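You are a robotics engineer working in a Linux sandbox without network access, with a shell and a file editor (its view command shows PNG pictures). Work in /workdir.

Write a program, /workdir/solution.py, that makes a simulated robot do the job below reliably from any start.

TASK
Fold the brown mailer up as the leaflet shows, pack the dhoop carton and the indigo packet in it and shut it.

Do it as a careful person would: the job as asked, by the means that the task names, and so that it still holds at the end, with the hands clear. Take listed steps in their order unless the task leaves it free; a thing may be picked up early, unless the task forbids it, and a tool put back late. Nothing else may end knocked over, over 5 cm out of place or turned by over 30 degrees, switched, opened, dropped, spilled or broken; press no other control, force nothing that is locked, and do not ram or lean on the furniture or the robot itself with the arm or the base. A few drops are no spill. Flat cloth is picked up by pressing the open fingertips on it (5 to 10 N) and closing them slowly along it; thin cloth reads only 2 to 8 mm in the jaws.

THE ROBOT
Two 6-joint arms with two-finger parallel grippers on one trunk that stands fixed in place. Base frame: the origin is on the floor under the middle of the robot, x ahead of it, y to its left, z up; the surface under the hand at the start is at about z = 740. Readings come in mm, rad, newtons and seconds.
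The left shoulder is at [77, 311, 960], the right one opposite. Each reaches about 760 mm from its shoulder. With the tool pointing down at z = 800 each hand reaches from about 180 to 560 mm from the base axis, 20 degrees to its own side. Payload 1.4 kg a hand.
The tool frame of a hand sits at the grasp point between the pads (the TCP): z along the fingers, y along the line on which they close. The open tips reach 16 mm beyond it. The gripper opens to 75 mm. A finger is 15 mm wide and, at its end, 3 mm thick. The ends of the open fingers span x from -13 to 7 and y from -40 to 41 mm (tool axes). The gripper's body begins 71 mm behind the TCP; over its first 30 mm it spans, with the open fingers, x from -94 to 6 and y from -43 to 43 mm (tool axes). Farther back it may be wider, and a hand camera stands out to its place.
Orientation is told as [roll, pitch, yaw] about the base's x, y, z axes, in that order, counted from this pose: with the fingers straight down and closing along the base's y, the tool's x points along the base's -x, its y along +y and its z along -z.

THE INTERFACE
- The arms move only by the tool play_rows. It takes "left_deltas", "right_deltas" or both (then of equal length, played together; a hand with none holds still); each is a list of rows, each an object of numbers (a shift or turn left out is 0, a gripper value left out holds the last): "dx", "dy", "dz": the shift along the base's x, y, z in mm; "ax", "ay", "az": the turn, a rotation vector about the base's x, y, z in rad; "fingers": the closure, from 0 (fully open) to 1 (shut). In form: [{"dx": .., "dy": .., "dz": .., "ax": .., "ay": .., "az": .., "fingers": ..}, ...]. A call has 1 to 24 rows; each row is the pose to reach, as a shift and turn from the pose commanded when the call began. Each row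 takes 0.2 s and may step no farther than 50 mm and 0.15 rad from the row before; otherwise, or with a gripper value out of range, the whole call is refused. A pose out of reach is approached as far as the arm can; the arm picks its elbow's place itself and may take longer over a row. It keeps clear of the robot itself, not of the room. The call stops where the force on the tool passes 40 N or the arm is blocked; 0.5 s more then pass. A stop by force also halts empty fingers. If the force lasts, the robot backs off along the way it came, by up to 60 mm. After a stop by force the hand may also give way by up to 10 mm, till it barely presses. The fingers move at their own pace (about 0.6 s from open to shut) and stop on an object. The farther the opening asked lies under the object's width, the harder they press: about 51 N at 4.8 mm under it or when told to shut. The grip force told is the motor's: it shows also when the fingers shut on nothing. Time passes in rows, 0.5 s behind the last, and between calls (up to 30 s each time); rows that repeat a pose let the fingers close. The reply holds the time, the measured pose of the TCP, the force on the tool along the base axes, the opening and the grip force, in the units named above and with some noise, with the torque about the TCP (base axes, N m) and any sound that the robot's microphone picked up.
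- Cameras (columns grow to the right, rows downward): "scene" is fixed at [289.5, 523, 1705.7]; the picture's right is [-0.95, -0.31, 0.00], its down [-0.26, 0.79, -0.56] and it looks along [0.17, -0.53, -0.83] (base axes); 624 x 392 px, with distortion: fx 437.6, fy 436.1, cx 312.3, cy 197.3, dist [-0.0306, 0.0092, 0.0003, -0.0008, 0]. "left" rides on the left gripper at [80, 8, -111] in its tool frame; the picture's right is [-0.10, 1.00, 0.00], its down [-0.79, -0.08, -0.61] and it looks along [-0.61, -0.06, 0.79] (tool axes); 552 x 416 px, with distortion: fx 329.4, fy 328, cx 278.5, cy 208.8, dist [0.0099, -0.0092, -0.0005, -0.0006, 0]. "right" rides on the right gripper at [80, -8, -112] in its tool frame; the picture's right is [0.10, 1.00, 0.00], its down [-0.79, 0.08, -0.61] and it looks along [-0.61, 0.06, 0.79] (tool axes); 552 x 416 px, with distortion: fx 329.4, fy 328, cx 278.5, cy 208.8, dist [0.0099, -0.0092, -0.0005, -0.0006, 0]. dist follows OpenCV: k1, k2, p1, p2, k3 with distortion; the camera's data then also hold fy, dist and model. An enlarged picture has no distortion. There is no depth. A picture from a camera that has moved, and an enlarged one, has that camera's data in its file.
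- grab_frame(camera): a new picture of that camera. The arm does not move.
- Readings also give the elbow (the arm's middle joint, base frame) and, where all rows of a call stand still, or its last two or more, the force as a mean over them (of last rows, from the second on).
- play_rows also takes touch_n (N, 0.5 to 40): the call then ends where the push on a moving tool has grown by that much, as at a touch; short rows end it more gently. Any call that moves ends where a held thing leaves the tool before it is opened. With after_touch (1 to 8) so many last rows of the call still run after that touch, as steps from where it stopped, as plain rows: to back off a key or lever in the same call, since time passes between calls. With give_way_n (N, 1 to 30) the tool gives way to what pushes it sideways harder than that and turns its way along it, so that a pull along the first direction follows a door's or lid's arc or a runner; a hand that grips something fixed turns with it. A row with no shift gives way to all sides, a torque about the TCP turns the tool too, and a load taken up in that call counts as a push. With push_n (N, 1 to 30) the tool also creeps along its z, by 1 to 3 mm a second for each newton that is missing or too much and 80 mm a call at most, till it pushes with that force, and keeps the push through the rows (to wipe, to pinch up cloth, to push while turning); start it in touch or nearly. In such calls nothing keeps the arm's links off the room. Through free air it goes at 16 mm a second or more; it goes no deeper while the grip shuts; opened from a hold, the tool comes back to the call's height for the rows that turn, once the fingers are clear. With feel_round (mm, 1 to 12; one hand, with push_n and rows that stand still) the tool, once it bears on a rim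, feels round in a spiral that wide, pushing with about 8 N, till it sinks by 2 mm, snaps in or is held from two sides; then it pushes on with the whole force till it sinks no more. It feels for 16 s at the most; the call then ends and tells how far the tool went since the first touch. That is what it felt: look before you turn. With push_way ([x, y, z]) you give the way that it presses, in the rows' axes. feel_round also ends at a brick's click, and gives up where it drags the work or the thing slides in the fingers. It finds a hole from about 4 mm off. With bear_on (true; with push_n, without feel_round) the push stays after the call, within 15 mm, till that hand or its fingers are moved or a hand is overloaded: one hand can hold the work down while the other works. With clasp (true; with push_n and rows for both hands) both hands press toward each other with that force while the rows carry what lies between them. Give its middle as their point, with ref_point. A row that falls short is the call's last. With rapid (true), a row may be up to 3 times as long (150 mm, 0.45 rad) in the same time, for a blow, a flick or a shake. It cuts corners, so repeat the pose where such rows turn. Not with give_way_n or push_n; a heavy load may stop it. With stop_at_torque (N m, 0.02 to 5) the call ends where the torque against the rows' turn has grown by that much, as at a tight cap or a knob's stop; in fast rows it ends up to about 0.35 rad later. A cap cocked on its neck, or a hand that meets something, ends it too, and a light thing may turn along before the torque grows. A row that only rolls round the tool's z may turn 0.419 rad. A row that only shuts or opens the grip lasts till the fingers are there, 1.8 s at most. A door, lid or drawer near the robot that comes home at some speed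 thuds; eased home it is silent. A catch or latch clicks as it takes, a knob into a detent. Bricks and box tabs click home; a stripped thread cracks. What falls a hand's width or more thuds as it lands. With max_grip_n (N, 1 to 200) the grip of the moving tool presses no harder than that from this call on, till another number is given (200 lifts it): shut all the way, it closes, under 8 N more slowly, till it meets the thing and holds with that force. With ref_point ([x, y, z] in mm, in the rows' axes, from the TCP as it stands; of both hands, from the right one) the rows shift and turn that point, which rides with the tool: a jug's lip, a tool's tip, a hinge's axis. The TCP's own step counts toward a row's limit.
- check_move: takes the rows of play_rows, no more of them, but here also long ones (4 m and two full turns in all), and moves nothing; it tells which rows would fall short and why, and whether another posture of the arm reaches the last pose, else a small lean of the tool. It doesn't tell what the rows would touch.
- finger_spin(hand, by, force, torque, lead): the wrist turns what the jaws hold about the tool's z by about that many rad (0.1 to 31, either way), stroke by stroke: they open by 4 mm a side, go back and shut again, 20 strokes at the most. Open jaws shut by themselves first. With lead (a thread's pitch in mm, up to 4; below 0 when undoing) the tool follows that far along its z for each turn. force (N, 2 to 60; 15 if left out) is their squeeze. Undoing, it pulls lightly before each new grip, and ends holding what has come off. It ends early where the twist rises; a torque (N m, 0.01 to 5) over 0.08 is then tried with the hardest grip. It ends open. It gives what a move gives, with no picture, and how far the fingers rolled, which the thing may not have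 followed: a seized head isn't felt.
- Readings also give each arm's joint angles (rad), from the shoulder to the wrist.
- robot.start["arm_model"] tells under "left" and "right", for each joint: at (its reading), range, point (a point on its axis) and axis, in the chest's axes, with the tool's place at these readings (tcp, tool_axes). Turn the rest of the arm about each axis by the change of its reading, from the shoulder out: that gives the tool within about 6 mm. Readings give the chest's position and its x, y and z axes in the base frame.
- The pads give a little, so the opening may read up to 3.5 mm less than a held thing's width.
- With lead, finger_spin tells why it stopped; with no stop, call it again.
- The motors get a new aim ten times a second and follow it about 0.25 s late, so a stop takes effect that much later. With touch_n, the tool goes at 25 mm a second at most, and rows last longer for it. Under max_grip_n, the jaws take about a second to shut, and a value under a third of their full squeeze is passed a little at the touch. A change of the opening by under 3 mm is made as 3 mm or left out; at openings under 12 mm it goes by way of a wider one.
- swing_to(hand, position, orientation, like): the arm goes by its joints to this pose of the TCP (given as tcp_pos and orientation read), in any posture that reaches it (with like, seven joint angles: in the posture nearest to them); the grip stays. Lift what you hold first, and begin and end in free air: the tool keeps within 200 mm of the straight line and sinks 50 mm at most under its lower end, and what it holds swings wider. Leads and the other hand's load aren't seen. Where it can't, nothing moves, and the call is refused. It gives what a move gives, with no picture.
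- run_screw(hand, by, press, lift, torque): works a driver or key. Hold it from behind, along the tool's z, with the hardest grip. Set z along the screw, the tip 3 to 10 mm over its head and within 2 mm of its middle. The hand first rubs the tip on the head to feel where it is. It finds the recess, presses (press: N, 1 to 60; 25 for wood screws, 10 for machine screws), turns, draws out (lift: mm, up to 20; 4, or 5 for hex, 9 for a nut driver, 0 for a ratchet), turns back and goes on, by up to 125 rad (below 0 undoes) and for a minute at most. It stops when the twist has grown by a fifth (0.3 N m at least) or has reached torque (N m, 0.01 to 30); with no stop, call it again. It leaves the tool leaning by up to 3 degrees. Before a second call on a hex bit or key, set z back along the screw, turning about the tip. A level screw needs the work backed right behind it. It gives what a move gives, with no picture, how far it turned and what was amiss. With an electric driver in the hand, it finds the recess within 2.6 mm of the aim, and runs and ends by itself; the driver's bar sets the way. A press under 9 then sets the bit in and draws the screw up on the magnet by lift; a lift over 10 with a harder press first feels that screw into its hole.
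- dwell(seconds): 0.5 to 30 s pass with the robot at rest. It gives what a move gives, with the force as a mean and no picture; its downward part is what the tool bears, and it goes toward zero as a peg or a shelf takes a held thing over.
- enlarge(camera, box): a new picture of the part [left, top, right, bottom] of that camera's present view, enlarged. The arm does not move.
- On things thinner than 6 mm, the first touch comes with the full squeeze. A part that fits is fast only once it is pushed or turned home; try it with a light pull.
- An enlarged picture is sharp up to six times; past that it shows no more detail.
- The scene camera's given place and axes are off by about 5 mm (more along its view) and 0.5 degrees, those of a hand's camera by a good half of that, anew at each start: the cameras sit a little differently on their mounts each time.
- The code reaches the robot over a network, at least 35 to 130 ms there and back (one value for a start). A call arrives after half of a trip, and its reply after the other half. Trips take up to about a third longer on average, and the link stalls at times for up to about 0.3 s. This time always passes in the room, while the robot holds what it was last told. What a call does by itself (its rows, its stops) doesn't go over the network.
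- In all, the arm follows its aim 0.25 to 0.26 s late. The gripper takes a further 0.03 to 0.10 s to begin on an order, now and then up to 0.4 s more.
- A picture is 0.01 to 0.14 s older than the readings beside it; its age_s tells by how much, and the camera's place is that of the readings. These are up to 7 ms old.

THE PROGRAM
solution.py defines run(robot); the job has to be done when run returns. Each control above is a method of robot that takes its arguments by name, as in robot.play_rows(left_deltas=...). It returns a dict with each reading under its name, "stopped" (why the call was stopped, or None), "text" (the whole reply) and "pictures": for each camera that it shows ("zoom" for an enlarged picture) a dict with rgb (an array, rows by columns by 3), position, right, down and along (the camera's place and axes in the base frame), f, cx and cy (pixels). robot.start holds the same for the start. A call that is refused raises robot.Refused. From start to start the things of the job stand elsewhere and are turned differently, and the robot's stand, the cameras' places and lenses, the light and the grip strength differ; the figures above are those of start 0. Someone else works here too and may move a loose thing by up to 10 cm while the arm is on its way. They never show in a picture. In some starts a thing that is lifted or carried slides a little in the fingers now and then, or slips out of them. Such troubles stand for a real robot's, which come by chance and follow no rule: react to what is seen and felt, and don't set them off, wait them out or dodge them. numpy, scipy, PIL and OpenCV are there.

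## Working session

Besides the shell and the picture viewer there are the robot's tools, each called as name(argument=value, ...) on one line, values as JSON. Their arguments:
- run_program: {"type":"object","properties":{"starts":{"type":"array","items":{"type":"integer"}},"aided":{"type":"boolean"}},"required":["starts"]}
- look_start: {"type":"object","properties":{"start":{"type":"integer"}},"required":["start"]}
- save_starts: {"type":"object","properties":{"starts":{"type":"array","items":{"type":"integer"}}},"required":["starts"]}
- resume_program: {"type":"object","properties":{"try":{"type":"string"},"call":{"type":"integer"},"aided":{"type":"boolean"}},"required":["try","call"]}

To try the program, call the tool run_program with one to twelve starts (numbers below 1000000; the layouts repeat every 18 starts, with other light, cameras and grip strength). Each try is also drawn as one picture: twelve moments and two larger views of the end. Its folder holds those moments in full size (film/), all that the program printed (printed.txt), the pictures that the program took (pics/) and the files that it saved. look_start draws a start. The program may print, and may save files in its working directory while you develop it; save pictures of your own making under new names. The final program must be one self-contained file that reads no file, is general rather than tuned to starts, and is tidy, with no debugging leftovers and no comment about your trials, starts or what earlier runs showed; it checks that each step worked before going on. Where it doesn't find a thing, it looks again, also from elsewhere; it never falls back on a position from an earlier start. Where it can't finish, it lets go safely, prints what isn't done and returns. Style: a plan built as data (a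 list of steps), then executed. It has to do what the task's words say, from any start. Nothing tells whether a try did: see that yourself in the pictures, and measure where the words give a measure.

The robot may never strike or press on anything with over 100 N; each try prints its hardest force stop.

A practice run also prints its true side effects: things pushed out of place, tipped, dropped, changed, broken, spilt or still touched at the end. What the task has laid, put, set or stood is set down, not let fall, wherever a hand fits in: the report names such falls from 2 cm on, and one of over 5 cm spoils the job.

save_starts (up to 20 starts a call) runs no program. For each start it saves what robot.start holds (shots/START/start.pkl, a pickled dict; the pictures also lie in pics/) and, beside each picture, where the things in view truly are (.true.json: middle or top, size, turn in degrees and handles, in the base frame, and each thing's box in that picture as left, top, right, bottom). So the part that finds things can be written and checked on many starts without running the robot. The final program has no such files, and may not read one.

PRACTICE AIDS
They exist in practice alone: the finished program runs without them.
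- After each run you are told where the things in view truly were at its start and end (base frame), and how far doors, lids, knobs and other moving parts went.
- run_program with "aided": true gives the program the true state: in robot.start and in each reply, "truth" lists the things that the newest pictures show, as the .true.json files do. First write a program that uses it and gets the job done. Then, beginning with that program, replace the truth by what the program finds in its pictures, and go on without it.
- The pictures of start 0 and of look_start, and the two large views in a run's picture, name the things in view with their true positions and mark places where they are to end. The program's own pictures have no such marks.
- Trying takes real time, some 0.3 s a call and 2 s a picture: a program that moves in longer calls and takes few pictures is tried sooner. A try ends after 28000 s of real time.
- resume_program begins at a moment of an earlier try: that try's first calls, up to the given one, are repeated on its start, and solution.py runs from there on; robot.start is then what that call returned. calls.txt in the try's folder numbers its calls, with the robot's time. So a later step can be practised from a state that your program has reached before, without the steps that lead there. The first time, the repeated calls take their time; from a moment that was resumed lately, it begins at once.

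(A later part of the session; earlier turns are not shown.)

run_program(starts=[46,47,48,33,34,35], aided=true)

```text
start 46: the program ran to its end; ended at 284 s after 153 calls; force stops 0; side effects: none; picture: runs/094_start46/film.png
truly, at the start (base frame, mm): brown mailer middle [333.0, -95.0, 741.0], turned -120.0 degrees; dhoop carton middle [526.0, 168.0, 749.0], turned -130.0 degrees; brown mailer inside top [337.0, -97.0, 743.0], turned -120.0 degrees; indigo packet middle [453.0, -432.0, 751.0], turned 76.0 degrees; brown mailer right inner wall middle [235.0, -266.0, 741.0], turned to 0.0 degrees (shut 90.0, open 0.0); brown mailer right wall top middle [252.0, -236.0, 741.0], turned to 0.0 degrees (shut 90.0, open 0.0); brown mailer right lid wing middle [433.0, -276.0, 741.0], turned to 0.0 degrees (shut 90.0, open 0.0); brown mailer right back ear middle [352.0, -239.0, 741.0], turned to 0.0 degrees (shut 90.0, open 0.0); yellow t-shirt middle [444.0, -910.0, 742.0], its own corners (two of the hem, then the upper outer ends) [[239.0, -1061.0, 742.0], [239.0, -760.0, 743.0], [546.0, -680.0, 743.0], [546.0, -1141.0, 743.0]], the middle of its top edge [624.0, -910.0, 742.0], 100% lying open; brown mailer left inner wall middle [432.0, 75.0, 741.0], turned to 0.0 degrees (shut 90.0, open 0.0); brown mailer right outer wall middle [270.0, -205.0, 741.0], turned to -0.0 degrees (shut 90.0, open 0.0)
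truly, at the end (base frame, mm): brown mailer middle [334.0, -24.0, 766.0], turned -96.0 degrees; dhoop carton middle [539.0, 267.0, 749.0], turned -159.0 degrees; brown mailer inside top [338.0, -24.0, 766.0], turned -96.0 degrees; indigo packet middle [453.0, -432.0, 751.0], turned 76.0 degrees; brown mailer right front ear middle [281.0, -134.0, 821.0], turned to -0.3 degrees (shut 90.0, open 0.0); brown mailer left front ear middle [304.0, 95.0, 821.0], turned to -1.0 degrees (shut 90.0, open 0.0); brown mailer front wall middle [293.0, -20.0, 822.0], turned to 81.8 degrees (shut 90.0, open 0.0); brown mailer right inner wall middle [324.0, -213.0, 787.0], turned to 40.2 degrees (shut 90.0, open 0.0); brown mailer right outer wall middle [321.0, -149.0, 767.0], turned to 1.2 degrees (shut 90.0, open 0.0); brown mailer right wall top middle [318.0, -185.0, 768.0], turned to 1.3 degrees (shut 90.0, open 0.0); brown mailer left outer wall middle [347.0, 101.0, 767.0], turned to 1.0 degrees (shut 90.0, open 0.0); brown mailer left wall top middle [351.0, 137.0, 768.0], turned to 0.6 degrees (shut 90.0, open 0.0); brown mailer left inner wall middle [362.0, 166.0, 784.0], turned to 32.2 degrees (shut 90.0, open 0.0); brown mailer right lid wing middle [472.0, -145.0, 785.0], turned to 1.3 degrees (shut 90.0, open 0.0); brown mailer right back ear middle [404.0, -147.0, 742.0], turned to 1.1 degrees (shut 90.0, open 0.0); brown mailer left back ear middle [428.0, 82.0, 742.0], turned to 0.9 degrees (shut 90.0, open 0.0)
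truly, parts that move: brown mailer right inner wall turns from 90 (shut) to 0 (open) degrees: 0 at the start, 0 to 75.8 on the way, 40.2 at the end; brown mailer right wall top turns from 90 (shut) to 0 (open) degrees: 0 at the start, -3.9 to 5.7 on the way, 1.3 at the end; brown mailer right lid wing turns from 90 (shut) to 0 (open) degrees: 0 at the start, 0 to 1.3 on the way, 1.3 at the end; brown mailer right back ear turns from 90 (shut) to 0 (open) degrees: 0 at the start, 0 to 1.4 on the way, 1.1 at the end; brown mailer left inner wall turns from 90 (shut) to 0 (open) degrees: 0 at the start, 0 to 60.3 on the way, 32.2 at the end; brown mailer right outer wall turns from 90 (shut) to 0 (open) degrees: -0 at the start, -6.9 to 4.6 on the way, 1.2 at the end; brown mailer left front ear turns from 90 (shut) to 0 (open) degrees: -0 at the start, -6.7 to 0.1 on the way, -1 at the end; brown mailer left wall top turns from 90 (shut) to 0 (open) degrees: 0 at the start, -0.8 to 11 on the way, 0.6 at the end

start 47: the program ran to its end; ended at 302 s after 167 calls; force stops 0; side effects: none; picture: runs/094_start47/film.png
truly, at the start (base frame, mm): brown mailer middle [275.0, -99.0, 741.0], turned -75.0 degrees; dhoop carton middle [391.0, 204.0, 749.0], turned -109.0 degrees; brown mailer inside top [278.0, -98.0, 743.0], turned -75.0 degrees; indigo packet middle [533.0, -332.0, 751.0], turned 0.0 degrees; brown mailer left outer wall middle [241.0, 22.0, 741.0], turned to -0.0 degrees (shut 90.0, open 0.0); brown mailer right wall top middle [317.0, -255.0, 741.0], turned to 0.0 degrees (shut 90.0, open 0.0); brown mailer right inner wall middle [327.0, -289.0, 741.0], turned to 0.0 degrees (shut 90.0, open 0.0); brown mailer left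 wall top middle [232.0, 57.0, 741.0], turned to 0.0 degrees (shut 90.0, open 0.0); brown mailer left back ear middle [329.0, 35.0, 741.0], turned to 0.0 degrees (shut 90.0, open 0.0); brown mailer right outer wall middle [308.0, -221.0, 741.0], turned to -0.0 degrees (shut 90.0, open 0.0); brown mailer left inner wall middle [222.0, 91.0, 741.0], turned to 0.0 degrees (shut 90.0, open 0.0); brown mailer right back ear middle [389.0, -187.0, 741.0], turned to 0.0 degrees (shut 90.0, open 0.0); brown mailer left front ear middle [160.0, -11.0, 741.0], turned to -0.0 degrees (shut 90.0, open 0.0); brown mailer right front ear middle [220.0, -233.0, 741.0], turned to -0.0 degrees (shut 90.0, open 0.0); brown mailer back wall middle [361.0, -75.0, 741.0], turned to -0.0 degrees (shut 90.0, open 0.0); brown mailer left lid wing middle [417.0, 50.0, 741.0], turned to 0.0 degrees (shut 90.0, open 0.0)
truly, at the end (base frame, mm): brown mailer middle [364.0, -12.0, 773.0], turned -99.0 degrees; dhoop carton middle [482.0, 202.0, 749.0], turned -109.0 degrees; brown mailer inside top [368.0, -12.0, 772.0], turned -99.0 degrees; indigo packet middle [533.0, -332.0, 751.0], turned 0.0 degrees; brown mailer right inner wall middle [345.0, -202.0, 788.0], turned to 36.7 degrees (shut 90.0, open 0.0); brown mailer right wall top middle [339.0, -171.0, 772.0], turned to 0.6 degrees (shut 90.0, open 0.0); brown mailer right front ear middle [312.0, -120.0, 832.0], turned to -1.0 degrees (shut 90.0, open 0.0); brown mailer right outer wall middle [345.0, -136.0, 773.0], turned to -1.6 degrees (shut 90.0, open 0.0); brown mailer left front ear middle [347.0, 108.0, 830.0], turned to 1.4 degrees (shut 90.0, open 0.0); brown mailer right back ear middle [425.0, -137.0, 743.0], turned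 to 0.7 degrees (shut 90.0, open 0.0); brown mailer right lid wing middle [499.0, -139.0, 782.0], turned to 0.9 degrees (shut 90.0, open 0.0); brown mailer left inner wall middle [403.0, 177.0, 787.0], turned to 31.9 degrees (shut 90.0, open 0.0); brown mailer left outer wall middle [383.0, 113.0, 772.0], turned to 0.7 degrees (shut 90.0, open 0.0); brown mailer front wall middle [330.0, -6.0, 832.0], turned to 81.9 degrees (shut 90.0, open 0.0); brown mailer back wall middle [444.0, -24.0, 742.0], turned to 31.8 degrees (shut 90.0, open 0.0); brown mailer lid middle [515.0, -34.0, 780.0], turned to 44.8 degrees (shut 90.0, open 0.0)
truly, parts that move: brown mailer left outer wall turns from 90 (shut) to 0 (open) degrees: -0 at the start, -4.3 to 2.5 on the way, 0.7 at the end; brown mailer right wall top turns from 90 (shut) to 0 (open) degrees: 0 at the start, -4.4 to 9.3 on the way, 0.6 at the end; brown mailer right inner wall turns from 90 (shut) to 0 (open) degrees: 0 at the start, 0 to 70.1 on the way, 36.7 at the end; brown mailer left wall top turns from 90 (shut) to 0 (open) degrees: 0 at the start, -0.3 to 12.5 on the way, 1.7 at the end; brown mailer left back ear turns from 90 (shut) to 0 (open) degrees: 0 at the start, 0 to 1.4 on the way, 0.9 at the end; brown mailer right outer wall turns from 90 (shut) to 0 (open) degrees: -0 at the start, -15.6 to 4.8 on the way, -1.6 at the end; brown mailer left inner wall turns from 90 (shut) to 0 (open) degrees: 0 at the start, 0 to 60.4 on the way, 31.9 at the end; brown mailer right back ear turns from 90 (shut) to 0 (open) degrees: 0 at the start, 0 to 1.1 on the way, 0.7 at the end

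start 48: the program ran to its end; ended at 714 s after 356 calls; force stops 1, the hardest at 44 N; side effects: none; picture: runs/094_start48/film.png
truly, at the start (base frame, mm): brown mailer middle [395.0, 157.0, 741.0], turned -59.0 degrees; dhoop carton middle [453.0, 440.0, 749.0], turned -148.0 degrees; brown mailer inside top [398.0, 159.0, 743.0], turned -59.0 degrees; indigo packet middle [617.0, -163.0, 751.0], turned -72.0 degrees; brown mailer left outer wall middle [330.0, 265.0, 741.0], turned to -0.0 degrees (shut 90.0, open 0.0); brown mailer left wall top middle [311.0, 296.0, 741.0], turned to 0.0 degrees (shut 90.0, open 0.0); brown mailer left front ear middle [260.0, 211.0, 741.0], turned to -0.0 degrees (shut 90.0, open 0.0); brown mailer left inner wall middle [293.0, 326.0, 741.0], turned to 0.0 degrees (shut 90.0, open 0.0); brown mailer left back ear middle [410.0, 301.0, 741.0], turned to 0.0 degrees (shut 90.0, open 0.0); brown mailer front wall middle [319.0, 112.0, 741.0], turned to 0.0 degrees (shut 90.0, open 0.0); brown mailer back wall middle [471.0, 203.0, 741.0], turned to -0.0 degrees (shut 90.0, open 0.0); brown mailer left lid wing middle [491.0, 339.0, 741.0], turned to 0.0 degrees (shut 90.0, open 0.0); brown mailer lid middle [546.0, 249.0, 741.0], turned to -0.0 degrees (shut 90.0, open 0.0); brown mailer right front ear middle [379.0, 14.0, 741.0], turned to -0.0 degrees (shut 90.0, open 0.0); brown mailer right outer wall middle [460.0, 49.0, 741.0], turned to -0.0 degrees (shut 90.0, open 0.0); brown mailer right back ear middle [529.0, 104.0, 741.0], turned to 0.0 degrees (shut 90.0, open 0.0)
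truly, at the end (base frame, mm): brown mailer middle [373.0, 7.0, 741.0], turned -91.0 degrees; dhoop carton middle [445.0, 467.0, 749.0], turned -153.0 degrees; brown mailer inside top [377.0, 7.0, 743.0], turned -91.0 degrees; indigo packet middle [555.0, -227.0, 751.0], turned -46.0 degrees; brown mailer left inner wall middle [374.0, 114.0, 813.0], turned to 69.9 degrees (shut 90.0, open 0.0); brown mailer left front ear middle [338.0, 99.0, 776.0], turned to 86.6 degrees (shut 90.0, open 0.0); brown mailer left wall top middle [374.0, 143.0, 795.0], turned to 33.2 degrees (shut 90.0, open 0.0); brown mailer right front ear middle [336.0, -84.0, 776.0], turned to 86.3 degrees (shut 90.0, open 0.0); brown mailer left outer wall middle [374.0, 121.0, 767.0], turned to 49.9 degrees (shut 90.0, open 0.0); brown mailer right back ear middle [414.0, -92.0, 778.0], turned to 69.8 degrees (shut 90.0, open 0.0); brown mailer front wall middle [312.0, 8.0, 773.0], turned to 82.9 degrees (shut 90.0, open 0.0); brown mailer right lid wing middle [492.0, -100.0, 834.0], turned to -1.0 degrees (shut 90.0, open 0.0); brown mailer left back ear middle [415.0, 98.0, 778.0], turned to 86.2 degrees (shut 90.0, open 0.0); brown mailer right outer wall middle [371.0, -119.0, 742.0], turned to 0.0 degrees (shut 90.0, open 0.0); brown mailer right inner wall middle [371.0, -182.0, 763.0], turned to 36.5 degrees (shut 90.0, open 0.0); brown mailer lid middle [493.0, 6.0, 835.0], turned to -39.8 degrees (shut 90.0, open 0.0)
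truly, parts that move: brown mailer left outer wall turns from 90 (shut) to 0 (open) degrees: -0 at the start, -8.3 to 90.5 on the way, 49.9 at the end; brown mailer left wall top turns from 90 (shut) to 0 (open) degrees: 0 at the start, -0.8 to 61 on the way, 33.2 at the end; brown mailer left front ear turns from 90 (shut) to 0 (open) degrees: -0 at the start, -5.9 to 145.2 on the way, 86.6 at the end; brown mailer left inner wall turns from 90 (shut) to 0 (open) degrees: 0 at the start, 0 to 120.7 on the way, 69.9 at the end; brown mailer left back ear turns from 90 (shut) to 0 (open) degrees: 0 at the start, -16.4 to 144.9 on the way, 86.2 at the end; brown mailer front wall turns from 90 (shut) to 0 (open) degrees: 0 at the start, -1.1 to 138.9 on the way, 82.9 at the end; brown mailer back wall turns from 90 (shut) to 0 (open) degrees: -0 at the start, -0.1 to 143.6 on the way, 73.7 at the end; brown mailer left lid wing turns from 90 (shut) to 0 (open) degrees: 0 at the start, -6.1 to 0.9 on the way, -1.3 at the end

start 33: the program ran to its end; ended at 831 s after 429 calls; force stops 0; side effects: order box flap is still touched; picture: runs/094_start33/film.png
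truly, at the start (base frame, mm): brown mailer middle [327.0, 25.0, 741.0], turned -65.0 degrees; dhoop carton middle [307.0, 367.0, 749.0], turned 95.0 degrees; brown mailer inside top [331.0, 27.0, 743.0], turned -65.0 degrees; indigo packet middle [535.0, -221.0, 751.0], turned -108.0 degrees; brown mailer right front ear middle [295.0, -116.0, 741.0], turned to -0.0 degrees (shut 90.0, open 0.0); brown mailer right outer wall middle [380.0, -89.0, 741.0], turned to -0.0 degrees (shut 90.0, open 0.0); brown mailer right wall top middle [395.0, -122.0, 741.0], turned to 0.0 degrees (shut 90.0, open 0.0); brown mailer front wall middle [247.0, -11.0, 741.0], turned to 0.0 degrees (shut 90.0, open 0.0); brown mailer right inner wall middle [409.0, -154.0, 741.0], turned to 0.0 degrees (shut 90.0, open 0.0); brown mailer left back ear middle [359.0, 167.0, 741.0], turned to 0.0 degrees (shut 90.0, open 0.0); brown mailer right back ear middle [455.0, -43.0, 741.0], turned to 0.0 degrees (shut 90.0, open 0.0); brown mailer left inner wall middle [245.0, 205.0, 741.0], turned to 0.0 degrees (shut 90.0, open 0.0); brown mailer left wall top middle [260.0, 173.0, 741.0], turned to 0.0 degrees (shut 90.0, open 0.0); brown mailer left outer wall middle [275.0, 140.0, 741.0], turned to -0.0 degrees (shut 90.0, open 0.0); brown mailer back wall middle [408.0, 63.0, 741.0], turned to -0.0 degrees (shut 90.0, open 0.0); brown mailer left lid wing middle [444.0, 195.0, 741.0], turned to 0.0 degrees (shut 90.0, open 0.0)
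truly, at the end (base frame, mm): brown mailer middle [409.0, -39.0, 741.0], turned -96.0 degrees; dhoop carton middle [400.0, -33.0, 752.0], turned -95.0 degrees; brown mailer inside top [413.0, -40.0, 743.0], turned -96.0 degrees; indigo packet middle [402.0, -40.0, 772.0], turned -95.0 degrees; brown mailer tuck flap middle [419.0, -41.0, 937.0], turned to 1.4 degrees (shut 90.0, open 0.0); brown mailer right lid wing middle [416.0, -117.0, 851.0], turned to 103.1 degrees (shut 90.0, open 0.0); brown mailer left lid wing middle [433.0, 35.0, 851.0], turned to 103.3 degrees (shut 90.0, open 0.0); brown mailer lid middle [447.0, -44.0, 858.0], turned to 17.8 degrees (shut 90.0, open 0.0); brown mailer right wall top middle [400.0, -129.0, 806.0], turned to 92.9 degrees (shut 90.0, open 0.0); brown mailer left wall top middle [419.0, 50.0, 806.0], turned to 90.7 degrees (shut 90.0, open 0.0); brown mailer right inner wall middle [400.0, -125.0, 774.0], turned to 86.4 degrees (shut 90.0, open 0.0); brown mailer right outer wall middle [399.0, -132.0, 774.0], turned to 89.6 degrees (shut 90.0, open 0.0); brown mailer left outer wall middle [420.0, 54.0, 774.0], turned to 89.6 degrees (shut 90.0, open 0.0); brown mailer left inner wall middle [419.0, 46.0, 774.0], turned to 88.7 degrees (shut 90.0, open 0.0); brown mailer left front ear middle [388.0, 54.0, 773.0], turned to 89.5 degrees (shut 90.0, open 0.0); brown mailer right front ear middle [368.0, -126.0, 773.0], turned to 89.5 degrees (shut 90.0, open 0.0)
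truly, parts that move: brown mailer right front ear turns from 90 (shut) to 0 (open) degrees: -0 at the start, -5.8 to 144.9 on the way, 89.5 at the end; brown mailer right outer wall turns from 90 (shut) to 0 (open) degrees: -0 at the start, -5.5 to 90.4 on the way, 89.6 at the end; brown mailer right wall top turns from 90 (shut) to 0 (open) degrees: 0 at the start, -0.6 to 94.2 on the way, 92.9 at the end; brown mailer front wall turns from 90 (shut) to 0 (open) degrees: 0 at the start, -1.3 to 138.8 on the way, 89.5 at the end; brown mailer right inner wall turns from 90 (shut) to 0 (open) degrees: 0 at the start, 0 to 106.3 on the way, 86.4 at the end; brown mailer left back ear turns from 90 (shut) to 0 (open) degrees: 0 at the start, -21.6 to 144.7 on the way, 89.5 at the end; brown mailer right back ear turns from 90 (shut) to 0 (open) degrees: 0 at the start, -8.7 to 144.7 on the way, 89.5 at the end; brown mailer left inner wall turns from 90 (shut) to 0 (open) degrees: 0 at the start, 0 to 107.2 on the way, 88.7 at the end

start 34: the program ran to its end; ended at 857 s after 447 calls; force stops 0; side effects: none; picture: runs/094_start34/film.png
truly, at the start (base frame, mm): brown mailer middle [361.0, -9.0, 741.0], turned -59.0 degrees; dhoop carton middle [348.0, 294.0, 749.0], turned -9.0 degrees; brown mailer inside top [364.0, -7.0, 743.0], turned -59.0 degrees; indigo packet middle [407.0, -253.0, 751.0], turned -74.0 degrees; brown mailer left outer wall middle [296.0, 99.0, 741.0], turned to -0.0 degrees (shut 90.0, open 0.0); brown mailer left wall top middle [277.0, 130.0, 741.0], turned to 0.0 degrees (shut 90.0, open 0.0); brown mailer left back ear middle [377.0, 135.0, 741.0], turned to 0.0 degrees (shut 90.0, open 0.0);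 brown mailer right front ear middle [345.0, -153.0, 741.0], turned to -0.0 degrees (shut 90.0, open 0.0); brown mailer left inner wall middle [259.0, 160.0, 741.0], turned to 0.0 degrees (shut 90.0, open 0.0); brown mailer front wall middle [285.0, -55.0, 741.0], turned to 0.0 degrees (shut 90.0, open 0.0); brown mailer left front ear middle [227.0, 44.0, 741.0], turned to -0.0 degrees (shut 90.0, open 0.0); brown mailer right outer wall middle [426.0, -117.0, 741.0], turned to -0.0 degrees (shut 90.0, open 0.0); brown mailer back wall middle [437.0, 37.0, 741.0], turned to -0.0 degrees (shut 90.0, open 0.0); brown mailer right wall top middle [445.0, -148.0, 741.0], turned to 0.0 degrees (shut 90.0, open 0.0); brown mailer left lid wing middle [458.0, 173.0, 741.0], turned to 0.0 degrees (shut 90.0, open 0.0); brown mailer right inner wall middle [463.0, -178.0, 741.0], turned to 0.0 degrees (shut 90.0, open 0.0)
truly, at the end (base frame, mm): brown mailer middle [446.0, -10.0, 741.0], turned -85.0 degrees; brown mailer left wall top middle [439.0, 80.0, 806.0], turned to 90.7 degrees (shut 90.0, open 0.0); brown mailer right wall top middle [454.0, -100.0, 806.0], turned to 93.1 degrees (shut 90.0, open 0.0); brown mailer right lid wing middle [454.0, -86.0, 781.0], turned to 103.1 degrees (shut 90.0, open 0.0); brown mailer left lid wing middle [441.0, 66.0, 781.0], turned to 103.3 degrees (shut 90.0, open 0.0); brown mailer lid middle [447.0, -10.0, 804.0], turned to 91.3 degrees (shut 90.0, open 0.0); brown mailer right front ear middle [422.0, -102.0, 773.0], turned to 89.5 degrees (shut 90.0, open 0.0); brown mailer left outer wall middle [439.0, 83.0, 774.0], turned to 89.6 degrees (shut 90.0, open 0.0); brown mailer left inner wall middle [439.0, 76.0, 774.0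], turned to 88.7 degrees (shut 90.0, open 0.0); brown mailer right outer wall middle [454.0, -103.0, 774.0], turned to 89.6 degrees (shut 90.0, open 0.0); brown mailer right inner wall middle [453.0, -96.0, 774.0], turned to 86.3 degrees (shut 90.0, open 0.0); brown mailer left front ear middle [407.0, 77.0, 773.0], turned to 89.5 degrees (shut 90.0, open 0.0); brown mailer front wall middle [390.0, -15.0, 774.0], turned to 89.2 degrees (shut 90.0, open 0.0); brown mailer tuck flap middle [393.0, -14.0, 773.0], turned to 88.3 degrees (shut 90.0, open 0.0); brown mailer back wall middle [502.0, -5.0, 774.0], turned to 91.1 degrees (shut 90.0, open 0.0); mailer leaflet middle [748.0, 16.0, 873.0], turned -91.0 degrees
truly, parts that move: brown mailer left outer wall turns from 90 (shut) to 0 (open) degrees: -0 at the start, -2.9 to 90.4 on the way, 89.6 at the end; brown mailer left wall top turns from 90 (shut) to 0 (open) degrees: 0 at the start, 0 to 97.9 on the way, 90.7 at the end; brown mailer left back ear turns from 90 (shut) to 0 (open) degrees: 0 at the start, -14.9 to 144.7 on the way, 89.5 at the end; brown mailer right front ear turns from 90 (shut) to 0 (open) degrees: -0 at the start, -6.3 to 145.4 on the way, 89.5 at the end; brown mailer left inner wall turns from 90 (shut) to 0 (open) degrees: 0 at the start, 0 to 108.9 on the way, 88.7 at the end; brown mailer front wall turns from 90 (shut) to 0 (open) degrees: 0 at the start, -1.2 to 139.1 on the way, 89.2 at the end; brown mailer left front ear turns from 90 (shut) to 0 (open) degrees: -0 at the start, -6.3 to 144.9 on the way, 89.5 at the end; brown mailer right outer wall turns from 90 (shut) to 0 (open) degrees: -0 at the start, -4.7 to 90.4 on the way, 89.6 at the end

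start 35: the program ran to its end; ended at 827 s after 419 calls; force stops 0; side effects: none; picture: runs/094_start35/film.png
truly, at the start (base frame, mm): brown mailer middle [380.0, 66.0, 741.0], turned -121.0 degrees; dhoop carton middle [471.0, 373.0, 749.0], turned -153.0 degrees; brown mailer inside top [384.0, 64.0, 743.0], turned -121.0 degrees; indigo packet middle [461.0, -221.0, 751.0], turned 45.0 degrees; brown mailer right wall top middle [296.0, -72.0, 741.0], turned to 0.0 degrees (shut 90.0, open 0.0); brown mailer right outer wall middle [315.0, -41.0, 741.0], turned to -0.0 degrees (shut 90.0, open 0.0); brown mailer right inner wall middle [277.0, -102.0, 741.0], turned to 0.0 degrees (shut 90.0, open 0.0); brown mailer right front ear middle [246.0, 14.0, 741.0], turned to -0.0 degrees (shut 90.0, open 0.0); brown mailer right back ear middle [395.0, -78.0, 741.0], turned to 0.0 degrees (shut 90.0, open 0.0); brown mailer front wall middle [305.0, 112.0, 741.0], turned to 0.0 degrees (shut 90.0, open 0.0); brown mailer back wall middle [456.0, 20.0, 741.0], turned to -0.0 degrees (shut 90.0, open 0.0); brown mailer right lid wing middle [476.0, -116.0, 741.0], turned to 0.0 degrees (shut 90.0, open 0.0); brown mailer lid middle [531.0, -26.0, 741.0], turned to -0.0 degrees (shut 90.0, open 0.0); brown mailer left front ear middle [365.0, 210.0, 741.0], turned to -0.0 degrees (shut 90.0, open 0.0); brown mailer left outer wall middle [446.0, 174.0, 741.0], turned to -0.0 degrees (shut 90.0, open 0.0); brown mailer left back ear middle [515.0, 119.0, 741.0], turned to 0.0 degrees (shut 90.0, open 0.0)
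truly, at the end (base frame, mm): brown mailer middle [446.0, -6.0, 741.0], turned -82.0 degrees; brown mailer left wall top middle [434.0, 83.0, 806.0], turned to 90.5 degrees (shut 90.0, open 0.0); brown mailer right wall top middle [458.0, -95.0, 806.0], turned to 92.9 degrees (shut 90.0, open 0.0); brown mailer left lid wing middle [437.0, 70.0, 781.0], turned to 103.3 degrees (shut 90.0, open 0.0); brown mailer right lid wing middle [457.0, -82.0, 781.0], turned to 103.1 degrees (shut 90.0, open 0.0); brown mailer left outer wall middle [433.0, 87.0, 774.0], turned to 89.6 degrees (shut 90.0, open 0.0); brown mailer left inner wall middle [434.0, 80.0, 774.0], turned to 88.9 degrees (shut 90.0, open 0.0); brown mailer lid middle [446.0, -6.0, 804.0], turned to 91.3 degrees (shut 90.0, open 0.0); brown mailer right front ear middle [427.0, -100.0, 773.0], turned to 89.5 degrees (shut 90.0, open 0.0); brown mailer left front ear middle [402.0, 79.0, 773.0], turned to 89.5 degrees (shut 90.0, open 0.0); brown mailer right outer wall middle [459.0, -99.0, 774.0], turned to 89.6 degrees (shut 90.0, open 0.0); brown mailer right inner wall middle [458.0, -92.0, 774.0], turned to 86.4 degrees (shut 90.0, open 0.0); brown mailer front wall middle [390.0, -14.0, 774.0], turned to 89.3 degrees (shut 90.0, open 0.0); brown mailer tuck flap middle [393.0, -13.0, 773.0], turned to 88.3 degrees (shut 90.0, open 0.0); brown mailer back wall middle [501.0, 2.0, 774.0], turned to 91.1 degrees (shut 90.0, open 0.0); mailer leaflet middle [820.0, 31.0, 873.0], turned -95.0 degrees
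truly, parts that move: brown mailer right wall top turns from 90 (shut) to 0 (open) degrees: 0 at the start, 0 to 97.4 on the way, 92.9 at the end; brown mailer right outer wall turns from 90 (shut) to 0 (open) degrees: -0 at the start, -4.6 to 90.4 on the way, 89.6 at the end; brown mailer right inner wall turns from 90 (shut) to 0 (open) degrees: 0 at the start, 0 to 106.8 on the way, 86.4 at the end; brown mailer right front ear turns from 90 (shut) to 0 (open) degrees: -0 at the start, -6.1 to 145.3 on the way, 89.5 at the end; brown mailer right back ear turns from 90 (shut) to 0 (open) degrees: 0 at the start, -1 to 145.1 on the way, 89.5 at the end; brown mailer front wall turns from 90 (shut) to 0 (open) degrees: 0 at the start, -1.2 to 139 on the way, 89.3 at the end; brown mailer back wall turns from 90 (shut) to 0 (open) degrees: -0 at the start, -0 to 142.9 on the way, 91.1 at the end; brown mailer right lid wing turns from 90 (shut) to 0 (open) degrees: 0 at the start, -0.4 to 172 on the way, 103.1 at the end
```

```bash
cd /workdir; ./rep 094
```

```text
094_start33 shut the lid call 381 t=761 real 1442 end real 1598
   @384 !! shut the lid: the tuck flap does not bend
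   @415 !! shut the lid: the mailer is not to be made out
   @425 !! shut the lid: the mailer is not to be made out
   @425 !! Not done: shut the lid
   last 425 shut_lid/fold_wings FAILED err[34.4 21.3 0.8] 409,-40,-0 y-6.3 p0 r-0 L=18(+28)(+20) lw=103(+69) lt=91(-13) li=89(+17) rw=103(-13)(+5) rt=93(-12) ri=86
094_start34 shut the lid call 402 t=786 real 1437 end real 1584
   last 447 shut_lid q0.81 n501 err[2.3 -1.5 0.5] 446,-10,-0 y4.6 p0 r-0 F=89 L=91 lw=103 lt=91 li=89(+8) rw=103(-3) rt=93(-3) ri=86(+3)
094_start35 shut the lid call 379 t=760 real 1408 end real 1546
   last 419 shut_lid q0.84 n498 err[2.0 -1.7 -0.2] 446,-6,-0 y8.0 p0 r-0 F=89(+4) L=91 T=88(-4) lw=103(-3) lt=90 li=89 rw=103 rt=93(-3) ri=86(+3)
094_start46 fold up the back wall call 106 t=197 real 313 end real 467
   @123 !! fold up the back wall: it did not work
   @137 !! fold up the back wall: the right hand could not get to its aim
   @149 !! fold up the back wall: the mailer is not to be made out
   @149 !! Not done: fold up the back wall; fold in the left back ear; fold in the left front ear; fold in the right back ear; fold in the right front ear; fold the left side wal
   last 149 take_stock FAILED err[31.1 -21.1 5.9] 328,-23,0 y-5.9 p26 r-0 F=82 lo=1(+3) lt=1(-3) li=32 rw=1(-6) ro=1 ri=40(+26)
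094_start47 fold up the back wall call 107 t=195 real 313 end real 507
   @124 !! fold up the back wall: it did not work
   @131 !! fold up the back wall: the left hand holds 5.7 mm
   @158 !! fold up the back wall: the right hand could not get to its aim
   @167 !! Not done: fold up the back wall; fold in the left back ear; fold in the left front ear; fold in the right back ear; fold in the right front ear; fold the left side wal
   last 151 take_stock q0.61 n341 err[1.1 -0.4 -0.1] 267,-22,0 y20.5 p-0 r-0 F=82 B=40(+3) L=51(-121) T=-6(-5) lw=-1(-7) lo=0(+3) rw=1(+3) ro=-0(+5) rt=2(-27) ri=38(+19)
094_start48 fold the left side wall call 209 t=452 real 835 end real 1268
   @79 !! raise the side flaps: the mailer is not to be made out
   @258 !! fold the left side wall: stopped in row 3 (left hand): the force on the tool passed its limit at 44 N (the readings are from after the stop); the commanded pose is now
   @296 !! fold the left side wall: the right hand holds 0.0 mm
   @341 !! fold the left side wall: the right hand holds 0.2 mm
   @341 !! Not done: fold the left side wall; fold the right side wall; bring the mailer to the middle; pack the dhoop carton; pack the indigo packet; fold the wings; shut the li
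   last 341 fold_side/hold_walls_upright q0.86 n698 err[-1.1 1.0 0.3] 373,8,-0 y-1.0 p0 r-0 F=83 lbe=86 lw=-1 lo=50 lt=33(+5) li=70 rfe=85 rbe=70 rw=-1(-5) ri=36(-11)
```

```bash
cd /workdir; cat short_log; echo ----; ./short_log 094_start46 85 22 | cut -c1-260; echo; ./short_log 094_start47 85 22 | cut -c1-260
```

```text
#!/bin/bash
# ./short_log [dir-prefix] [from-pattern] : compact log
d=$(ls -d /workdir/runs/${1:-0}* | tail -1)
sed -n "/${2:-==}/,\$p" $d/log.txt | sed -E 's/ (lfe|lbe|rfe|rbe|lw|rw|L|T)=[-0-9]+(\([-+0-9]+\))*//g; s/ [pr]-?0\b//g; s/ n[0-9]+//; s/[a-z_]+\///' | awk '{k=$1 $3 $4; if($1==">>" && k==p) next; p=k; print}' | cut -c1-150 | head -${3:-30}
----
 look 84 bring_to_place q0.85 err[0.1 1.2 -0.4] 346,-65,0 y-0.7 li=29 ri=40(+4)
== crease the back wall call 84 t=136 real 171
   spy wait 245,-50,3 y-1.6 p65 lo=-5 lt=7 li=60 ro=-4 rt=5 ri=67
== fold up the front wall call 91 t=159 real 225
   spy wait 343,-51,2 y-3.0 r2 F=140 B=30 lo=-2 li=33 rt=2 ri=63
 look 106 fold_front_wall q0.75 err[-0.7 2.8 -0.4] 336,-49,0 y-0.7 p-1 F=83 B=29 li=33 rt=2 ri=63(+5)
== fold up the back wall call 106 t=197 real 313
   spy wait 288,-27,1 y3.4 p29 B=29 li=33 ri=34
 look 123 fold_back_wall q0.58 err[1.2 -0.1 -0.3] 323,-41,-0 y1.9 ri=33
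!! fold up the back wall: it did not work
 look 130 take_stock q0.81 err[-0.4 0.4 -0.3] 323,-41,0 y1.9 F=82 lo=0(+4) lt=1(-3) li=33 ro=0(+3) ri=33
  >> 136 play_once right hand out of reach, approached as far as the arm can: row 8 (row 8: the arm would meet the robot's body; short by 17.0 mm and 
!! fold up the back wall: the right hand could not get to its aim
  >> 142 play_once right hand out of reach, approached as far as the arm can: row 3 (row 3: the arm would meet the robot's body; short by 19.0 mm and 
 look 149 take_stock FAILED err[31.1 -21.1 5.9] 328,-23,0 y-5.9 p26 F=82 lo=1(+3) lt=1(-3) li=32 ro=1 ri=40(+26)
!! fold up the back wall: the mailer is not to be made out
!! Not done: fold up the back wall; fold in the left back ear; fold in the left front ear; fold in the right back ear; fold in the right front ear; fo
end real 467

 look 85 bring_to_place q0.91 err[0.0 0.1 -0.4] 292,-60,-0 y1.0 lt=2 li=28(+7) rt=2 ri=29(+7)
== crease the back wall call 85 t=134 real 168
   spy wait 205,-49,2 y0.6 p65 lo=-4 lt=10 li=60 ro=-4 rt=8 ri=61
== fold up the front wall call 92 t=157 real 225
   spy wait 329,-52,2 y-1.3 p1 r1 F=140 B=30 lo=-2 lt=2 li=33 rt=7 ri=59
 look 107 fold_front_wall q0.70 err[-0.2 2.4 -0.3] 327,-52,-0 y-0.1 F=83 B=30 lt=2 li=33(+4) rt=7(-7) ri=59(+10)
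== fold up the back wall call 107 t=195 real 313
   spy wait 285,-22,0 y4.6 p34 B=34 lt=2 li=33 ri=30
 look 124 fold_back_wall q0.82 err[0.9 0.2 -0.2] 333,-47,-0 y3.0 li=33(+7) ri=30(+3)
!! fold up the back wall: it did not work
 look 131 take_stock q0.79 err[-0.0 -0.5 -0.1] 333,-47,0 y3.0 F=82 lo=0(+3) lt=2 li=33 ri=30
!! fold up the back wall: the left hand holds 5.7 mm
  >> 144 play_once right hand out of reach, approached as far as the arm can: row 6 (row 6: the arm would meet the robot's body; short by 13.0 mm and 
 look 151 take_stock q0.61 err[1.1 -0.4 -0.1] 267,-22,0 y20.5 F=82 B=40(+3) lo=0(+3) ro=-0(+5) rt=2(-27) ri=38(+19)
  >> 157 play_once right hand out of reach, approached as far as the arm can: row 8 (row 8: joint 3 at its end (1 is at the shoulder); short by 15.0 m
!! fold up the back wall: the right hand could not get to its aim
  >> 163 play_once right hand out of reach, approached as far as the arm can: row 1 (row 1: joint 3 at its end (1 is at the shoulder); short by 10.0 m
!! Not done: fold up the back wall; fold in the left back ear; fold in the left front ear; fold in the right back ear; fold in the right front ear; fo
end real 507
```

```bash
cd /workdir; sed -n '/fold up the back wall call/,+8p' runs/094_start46/log.txt | cut -c1-260; echo; sed -n '/fold up the back wall call/,+8p' runs/094_start47/log.txt | cut -c1-260; echo;  sed -n '/fold up the back wall call/,+5p' runs/094_start35/log.txt | cut -c1-260; cat ev; ./ev 094_start46 106 122 left | cut -c1-200
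```

```text
== fold up the back wall call 106 t=197 real 313
   spy wait 288,-27,1 y3.4 p29 r-0 B=29 L=76 li=33 ri=34
 look 123 fold_back_wall q0.58 n317 err[1.2 -0.1 -0.3] 323,-41,-0 y1.9 p-0 r-0 L=48(-83) ri=33
!! fold up the back wall: it did not work
 look 130 take_stock q0.81 n396 err[-0.4 0.4 -0.3] 323,-41,0 y1.9 p-0 r-0 F=82 lo=0(+4) lt=1(-3) li=33 rw=1(-6) ro=0(+3) ri=33
  >> 136 carry/play_once right hand out of reach, approached as far as the arm can: row 8 (row 8: the arm would meet the robot's body; short by 17.0 mm and 0.035 rad)
  >> 137 carry/play_once right hand out of reach, approached as far as the arm can: row 1 (row 1: the arm would meet the robot's body; short by 37.0 mm and 0.07 rad)
!! fold up the back wall: the right hand could not get to its aim
  >> 142 let_go/play_once right hand out of reach, approached as far as the arm can: row 3 (row 3: the arm would meet the robot's body; short by 19.0 mm and 0.0 rad)

== fold up the back wall call 107 t=195 real 313
   spy wait 285,-22,0 y4.6 p34 r0 B=34 L=74 lt=2 li=33 ri=30
 look 124 fold_back_wall q0.82 n450 err[0.9 0.2 -0.2] 333,-47,-0 y3.0 p0 r-0 L=37(-73) li=33(+7) ri=30(+3)
!! fold up the back wall: it did not work
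 look 131 take_stock q0.79 n419 err[-0.0 -0.5 -0.1] 333,-47,0 y3.0 p-0 r-0 F=82 lo=0(+3) lt=2 li=33 ri=30
!! fold up the back wall: the left hand holds 5.7 mm
  >> 144 let_go/play_once right hand out of reach, approached as far as the arm can: row 6 (row 6: the arm would meet the robot's body; short by 13.0 mm and 0.017 rad)
  >> 145 let_go/play_once right hand out of reach, approached as far as the arm can: row 1 (row 1: the arm would meet the robot's body; short by 30.0 mm and 0.052 rad)
  >> 146 let_go/play_once right hand out of reach, approached as far as the arm can: row 1 (row 1: the arm would meet the robot's body; short by 18.0 mm and 0.0 rad)

== fold up the back wall call 107 t=203 real 327
   spy wait 382,2,-0 y-0.5 p-0 r-0 B=143 L=-71 lbe=-14 li=34 rt=3 ri=33
 look 124 fold_back_wall q0.90 n635 err[1.0 -2.3 -0.0] 389,2,-0 y3.4 p0 r0 F=82 L=-34 li=34(+5) ri=33(+3)
== fold in the left back ear call 124 t=248 real 413
 look 130 fold_ear q0.88 n580 err[0.7 1.3 -0.0] 388,2,0 y4.0 p-0 r0 F=82 B=76 L=-35 rt=6(-6) ri=58(+6)
   spy wait 388,3,1 y4.0 p-0 r-1 F=82 B=88 L=-37 lbe=145 ro=-3 rt=9 ri=58
#!/usr/bin/env python3
"""./ev run from to side : recorded readings"""
import sys,glob,pickle,types,numpy as np
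d=glob.glob('/workdir/runs/'+sys.argv[1]+'*')[-1]; f=open(d+'/events.pkl','rb'); a,b=int(sys.argv[2]),int(sys.argv[3])
while f.peek(1):
    c,k,v=pickle.load(f)
    if a<=c<=b and isinstance(v,dict):
        print(c,'t%.1f'%v['clock'],*[f"{h[0]} {np.round(v[h+'_tcp_pos']).astype(int).tolist()} F{np.round(v[h+'_ft_force']).astype(int).tolist()} w{v[h+'_width']} g{v[h+'_grip_force']:.0f}".replace(', ',',') for h in sys.argv[4:] or('left','right')],(v['stopped'] or '')[:60])
107 t199.5 l [308,50,946] F[-2,0,-1] w74.9 g0 
108 t202.1 l [369,180,971] F[0,0,-1] w70.9 g0 
109 t204.0 l [369,180,971] F[-1,0,-1] w70.9 g0 
110 t206.6 l [464,53,923] F[2,0,-1] w70.9 g0 
111 t207.8 l [460,52,930] F[-3,0,1] w2.5 g56 
112 t210.0 l [467,53,871] F[4,-1,5] w2.5 g56 
113 t211.4 l [467,52,871] F[3,0,3] w2.2 g56 
114 t212.9 l [466,52,871] F[2,-1,2] w2.2 g56 
115 t214.9 l [390,52,858] F[2,-1,4] w2.2 g56 
116 t219.3 l [427,67,824] F[-1,2,13] w2.2 g56 
117 t232.9 l [427,67,824] F[0,3,14] w2.2 g56 
119 t234.9 l [463,54,860] F[4,0,-1] w2.2 g56 
120 t237.9 l [412,149,928] F[1,0,0] w74.9 g0 
121 t242.1 l [356,50,948] F[-1,1,0] w74.9 g0 
```

```bash
cd /workdir; ./b "runs/094_start46:fold up the back wall" spy=2 moves=1 "stop=left back ear" +dev/stop_on_trouble.py; cat dev/stop_on_trouble.py; python3 - <<'E'
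import sys; sys.path.insert(0,'dev')
import pickle
E
./ev 094_start46 104 122 right | cut -c1-200; echo; ./ev 094_start35 106 122 | cut -c1-200
```

```text
resume runs/094_start46 106 fold up the back wall
def take_stock(job): raise _Stop
104 t197.3 r [342,-231,782] F[2,-1,2] w2.2 g56 
107 t199.5 r [369,-229,782] F[0,0,1] w2.2 g56 
108 t202.1 r [369,-229,782] F[-1,0,0] w2.2 g56 
109 t204.0 r [348,-225,812] F[-2,-1,6] w2.2 g55 
110 t206.6 r [348,-225,812] F[-1,0,6] w2.2 g56 
111 t207.8 r [348,-225,812] F[0,0,5] w2.2 g56 
112 t210.0 r [387,-226,786] F[-4,0,4] w2.2 g56 
113 t211.4 r [385,-247,767] F[1,1,0] w38.2 g0 
114 t212.9 r [384,-290,817] F[-1,0,-2] w38.2 g0 
115 t214.9 r [384,-290,817] F[0,0,-2] w38.2 g0 
116 t219.3 r [384,-290,817] F[0,0,-1] w38.2 g0 
117 t232.9 r [385,-290,818] F[1,0,-1] w38.2 g0 
119 t234.9 r [385,-290,818] F[1,0,-1] w38.2 g0 
120 t237.9 r [385,-290,818] F[0,0,-1] w38.2 g0 
121 t242.1 r [353,-144,946] F[0,0,-1] w74.9 g0 

108 t205.4 l [305,89,950] F[-2,0,0] w75.0 g0 r [380,-179,785] F[-2,0,0] w2.2 g51 
109 t208.0 l [383,224,977] F[-2,0,-1] w71.1 g0 r [380,-179,785] F[-3,1,0] w2.2 g51 
110 t210.0 l [383,224,977] F[-2,0,0] w71.1 g0 r [343,-179,809] F[0,0,5] w2.2 g51 
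111 t212.6 l [456,100,926] F[-3,0,-2] w71.1 g0 r [343,-179,809] F[1,0,2] w2.2 g51 
112 t213.8 l [456,100,930] F[-2,0,0] w2.2 g51 r [343,-179,809] F[0,1,3] w2.2 g51 
113 t216.0 l [460,100,868] F[3,0,1] w2.2 g51 r [382,-179,785] F[-2,1,0] w2.2 g51 
114 t217.3 l [460,100,868] F[4,0,1] w2.2 g51 r [384,-198,772] F[-1,0,1] w38.1 g0 
115 t218.9 l [460,100,868] F[3,1,1] w2.2 g51 r [383,-240,822] F[0,0,0] w38.1 g0 
116 t220.9 l [371,98,866] F[0,1,5] w2.2 g51 r [383,-240,822] F[-1,0,-1] w38.1 g0 
117 t225.1 l [403,100,835] F[-4,0,13] w2.2 g51 r [383,-240,822] F[1,1,-1] w38.1 g0 
118 t238.7 l [402,100,834] F[-4,-2,13] w2.2 g51 r [384,-240,823] F[0,-1,-1] w38.1 g0 
120 t240.8 l [452,99,862] F[-3,-1,0] w2.2 g52 r [384,-240,823] F[0,2,-1] w38.1 g0 
121 t243.8 l [406,199,928] F[1,0,0] w75.0 g0 r [384,-240,823] F[-1,0,0] w38.1 g0 
122 t247.9 l [351,90,947] F[1,0,0] w75.0 g0 r [354,-98,954] F[-1,0,0] w75.0 g0 
```

resume_program(try="runs/094_start46", call=106, aided=true)

```text
start 46: the program ran to its end; ended at 243 s after 30 calls; force stops 0; side effects: none; picture: runs/095_start46/film.png
truly, at the start (base frame, mm): brown mailer middle [333.0, -95.0, 741.0], turned -120.0 degrees; dhoop carton middle [526.0, 168.0, 749.0], turned -130.0 degrees; brown mailer inside top [337.0, -97.0, 743.0], turned -120.0 degrees; indigo packet middle [453.0, -432.0, 751.0], turned 76.0 degrees; brown mailer right inner wall middle [235.0, -266.0, 741.0], turned to 0.0 degrees (shut 90.0, open 0.0); brown mailer right wall top middle [252.0, -236.0, 741.0], turned to 0.0 degrees (shut 90.0, open 0.0); brown mailer right lid wing middle [433.0, -276.0, 741.0], turned to 0.0 degrees (shut 90.0, open 0.0); brown mailer right back ear middle [352.0, -239.0, 741.0], turned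 to 0.0 degrees (shut 90.0, open 0.0); yellow t-shirt middle [444.0, -910.0, 742.0], its own corners (two of the hem, then the upper outer ends) [[239.0, -1061.0, 742.0], [239.0, -760.0, 743.0], [546.0, -680.0, 743.0], [546.0, -1141.0, 743.0]], the middle of its top edge [624.0, -910.0, 742.0], 100% lying open; brown mailer left inner wall middle [432.0, 75.0, 741.0], turned to 0.0 degrees (shut 90.0, open 0.0); brown mailer right outer wall middle [270.0, -205.0, 741.0], turned to -0.0 degrees (shut 90.0, open 0.0)
truly, at the end (base frame, mm): brown mailer middle [323.0, -39.0, 742.0], turned -88.0 degrees; dhoop carton middle [539.0, 267.0, 749.0], turned -159.0 degrees; brown mailer inside top [327.0, -38.0, 743.0], turned -88.0 degrees; indigo packet middle [453.0, -432.0, 751.0], turned 76.0 degrees; brown mailer tuck flap middle [470.0, -34.0, 907.0], turned to 0.0 degrees (shut 90.0, open 0.0); brown mailer left lid wing middle [447.0, 72.0, 826.0], turned to -0.7 degrees (shut 90.0, open 0.0); brown mailer right lid wing middle [453.0, -140.0, 826.0], turned to 1.3 degrees (shut 90.0, open 0.0); brown mailer lid middle [450.0, -34.0, 826.0], turned to 48.1 degrees (shut 90.0, open 0.0); brown mailer right front ear middle [266.0, -155.0, 772.0], turned to -0.3 degrees (shut 90.0, open 0.0); brown mailer right back ear middle [411.0, -151.0, 757.0], turned to 1.2 degrees (shut 90.0, open 0.0); brown mailer left back ear middle [403.0, 79.0, 757.0], turned to 1.0 degrees (shut 90.0, open 0.0); brown mailer left front ear middle [258.0, 74.0, 772.0], turned to -1.0 degrees (shut 90.0, open 0.0); brown mailer right inner wall middle [329.0, -231.0, 759.0], turned to 33.0 degrees (shut 90.0, open 0.0); brown mailer right outer wall middle [327.0, -164.0, 742.0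], turned to 0.1 degrees (shut 90.0, open 0.0); brown mailer left outer wall middle [319.0, 87.0, 742.0], turned to 0.4 degrees (shut 90.0, open 0.0); brown mailer right wall top middle [329.0, -200.0, 742.0], turned to -0.9 degrees (shut 90.0, open 0.0)
truly, parts that move: brown mailer right inner wall turns from 90 (shut) to 0 (open) degrees: 0 at the start, 0 to 75.8 on the way, 33 at the end; brown mailer right wall top turns from 90 (shut) to 0 (open) degrees: 0 at the start, -0.9 to 5.7 on the way, -0.9 at the end; brown mailer right lid wing turns from 90 (shut) to 0 (open) degrees: 0 at the start, 0 to 1.3 on the way, 1.3 at the end; brown mailer right back ear turns from 90 (shut) to 0 (open) degrees: 0 at the start, 0 to 1.4 on the way, 1.2 at the end; brown mailer left inner wall turns from 90 (shut) to 0 (open) degrees: 0 at the start, 0 to 60.3 on the way, 32.6 at the end; brown mailer right outer wall turns from 90 (shut) to 0 (open) degrees: -0 at the start, -7.5 to 4.6 on the way, 0.1 at the end; brown mailer left front ear turns from 90 (shut) to 0 (open) degrees: -0 at the start, -6.7 to 0.1 on the way, -1 at the end; brown mailer left wall top turns from 90 (shut) to 0 (open) degrees: 0 at the start, -0.8 to 11 on the way, 0.7 at the end
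```

```bash
cd /workdir; cut -c1-220 runs/095_start46/log.txt; python3 - <<'E'
import sys,pickle,glob,io
sys.path.insert(0,'dev')
E
cat dev/core.py
```

```text
== fold up the back wall call 106 t=197 real 0
   spy  355,-45,0 y0.7 p0 r-0 F=83 B=28 li=33 rt=3 ri=62
    mv 108 fold_back_wall/carry r [39, -174, 28] e [-4, 2, 2] F [-2, 0, 1] w2.2 g56
   spy  355,-46,-0 y0.6 p0 r-0 F=83 B=28 li=33 rt=3 ri=62
    mv 110 fold_back_wall l [0, 219, 217] e [0, -1, -3] F [1, 0, -1] w70.9 g0
   spy  350,-40,1 y4.1 p-28 r0 F=82 B=28 li=33 ri=65
    mv 112 fold_back_wall/carry r [-12, -169, 60] e [0, 7, 6] F [-2, -1, 7] w2.2 g56
   spy  350,-40,1 y4.2 p-27 r-0 F=82 B=28 ri=65
    mv 114 fold_back_wall l [78, 90, 179] e [1, 0, 1] F [8, 0, 0] w70.9 g0
   spy  352,-40,2 y3.2 p-27 r-1 F=82 B=34 L=5 lw=-4 ro=-3 rt=3 ri=64
    mv 116 fold_back_wall l [71, 88, 185] e [-5, -2, 6] F [-2, 0, 0] w2.5 g56
   spy  356,-43,3 y4.8 p9 r-2 B=52 L=38 lw=-5 lo=2 ro=-8 rt=2 ri=66
    mv 118 fold_back_wall l [79, 89, 127] e [2, -2, 13] F [2, -1, 4] w2.5 g56 r [4, -171, 32] e [2, 6, 8] F [-4, 1, 3] w2.2 g56
   spy  354,-41,3 y2.9 p-0 r-2 B=43 L=39 lw=-3 lo=2 ro=-2 ri=36
    mv 120 fold_back_wall/let_flaps_go r [3, -189, 14] e [-1, 1, 1] F [0, 2, 0] w38.2 g0
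   spy  353,-41,4 y2.7 p0 r-2 B=43 L=39 lw=-2 lo=2 ro=-2 ri=33
    mv 122 fold_back_wall/let_flaps_go r [2, -232, 64] e [-2, 0, -3] F [-3, 2, -1] w38.2 g0
   spy  337,-34,3 y-0.0 p-0 r-2 B=42 L=84 lo=2 li=33 ro=-2 ri=33
    mv 124 fold_back_wall l [6, 89, 112] e [19, -8, 29] F [2, 0, 4] w2.2 g56
   spy  287,-25,1 y3.1 p29 r0 B=29 L=75 li=33 ri=33
    mv 126 fold_back_wall l [38, 103, 77] e [21, -28, 55] F [-1, 2, 13] w2.2 g56
   spy wait 287,-25,1 y3.1 p29 r0 B=29 L=75 li=33 ri=33
   spy  322,-39,5 y1.8 p-1 r-2 B=29 L=41 ri=33
    mv 130 fold_back_wall l [75, 91, 115] e [2, 1, 0] F [6, -1, -1] w2.2 g56
   spy  323,-39,0 y1.8 p0 r-0 L=48 ri=33
    mv 132 fold_back_wall l [26, 184, 182] e [1, -1, -2] F [2, 0, 0] w74.9 g0
   spy  323,-39,0 y1.8 p0 r-0 L=48 ri=33
    mv 134 fold_back_wall l [-31, 90, 195] e [0, 1, 0] F [-2, 0, 0] w74.9 g0 r [-31, -90, 195] e [1, 0, 0] F [-1, 0, -2] w74.9 g0
 look 136 fold_back_wall q0.58 n319 err[1.3 -0.0 -0.3] 323,-39,0 y1.8 p0 r-0 L=48(-83) ri=33
!! fold up the back wall: it did not work
stopped
end real 82
import glob,sys,os,pickle,json,time
for _f in sorted(glob.glob('/workdir/src/[a-z]_*.py')): exec(compile(open(_f).read(),_f,'exec'))
np.set_printoptions(suppress=True,linewidth=200,precision=2)
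def overlay(view,shape,gain=1.2):
    im=np.clip(view.rgb[...,::-1]*gain,0,255).astype('u1').copy(); im[view.hidden>0]=im[view.hidden>0]*.6+(60,0,0)
    e=Edges(view,shape,4); w,s=e.match(shape,.8)
    for p,ok in zip(e.pixels,(s>0)&(abs(w)<2)): cv2.circle(im,tuple((p*16).round().astype(int)),16,(0,255,0) if ok else (0,0,255),-1,cv2.LINE_AA,4)
    return im
def sheet(ims,cols=3,scale=1,path='/tmp/a.png'):
    ims=list(ims)+[ims[0]*0]*(-len(ims)%cols); W=np.vstack([np.hstack(ims[i:i+cols]) for i in range(0,len(ims),cols)])
    cv2.imwrite(path,cv2.resize(W,None,fx=scale,fy=scale,interpolation=cv2.INTER_AREA))
```

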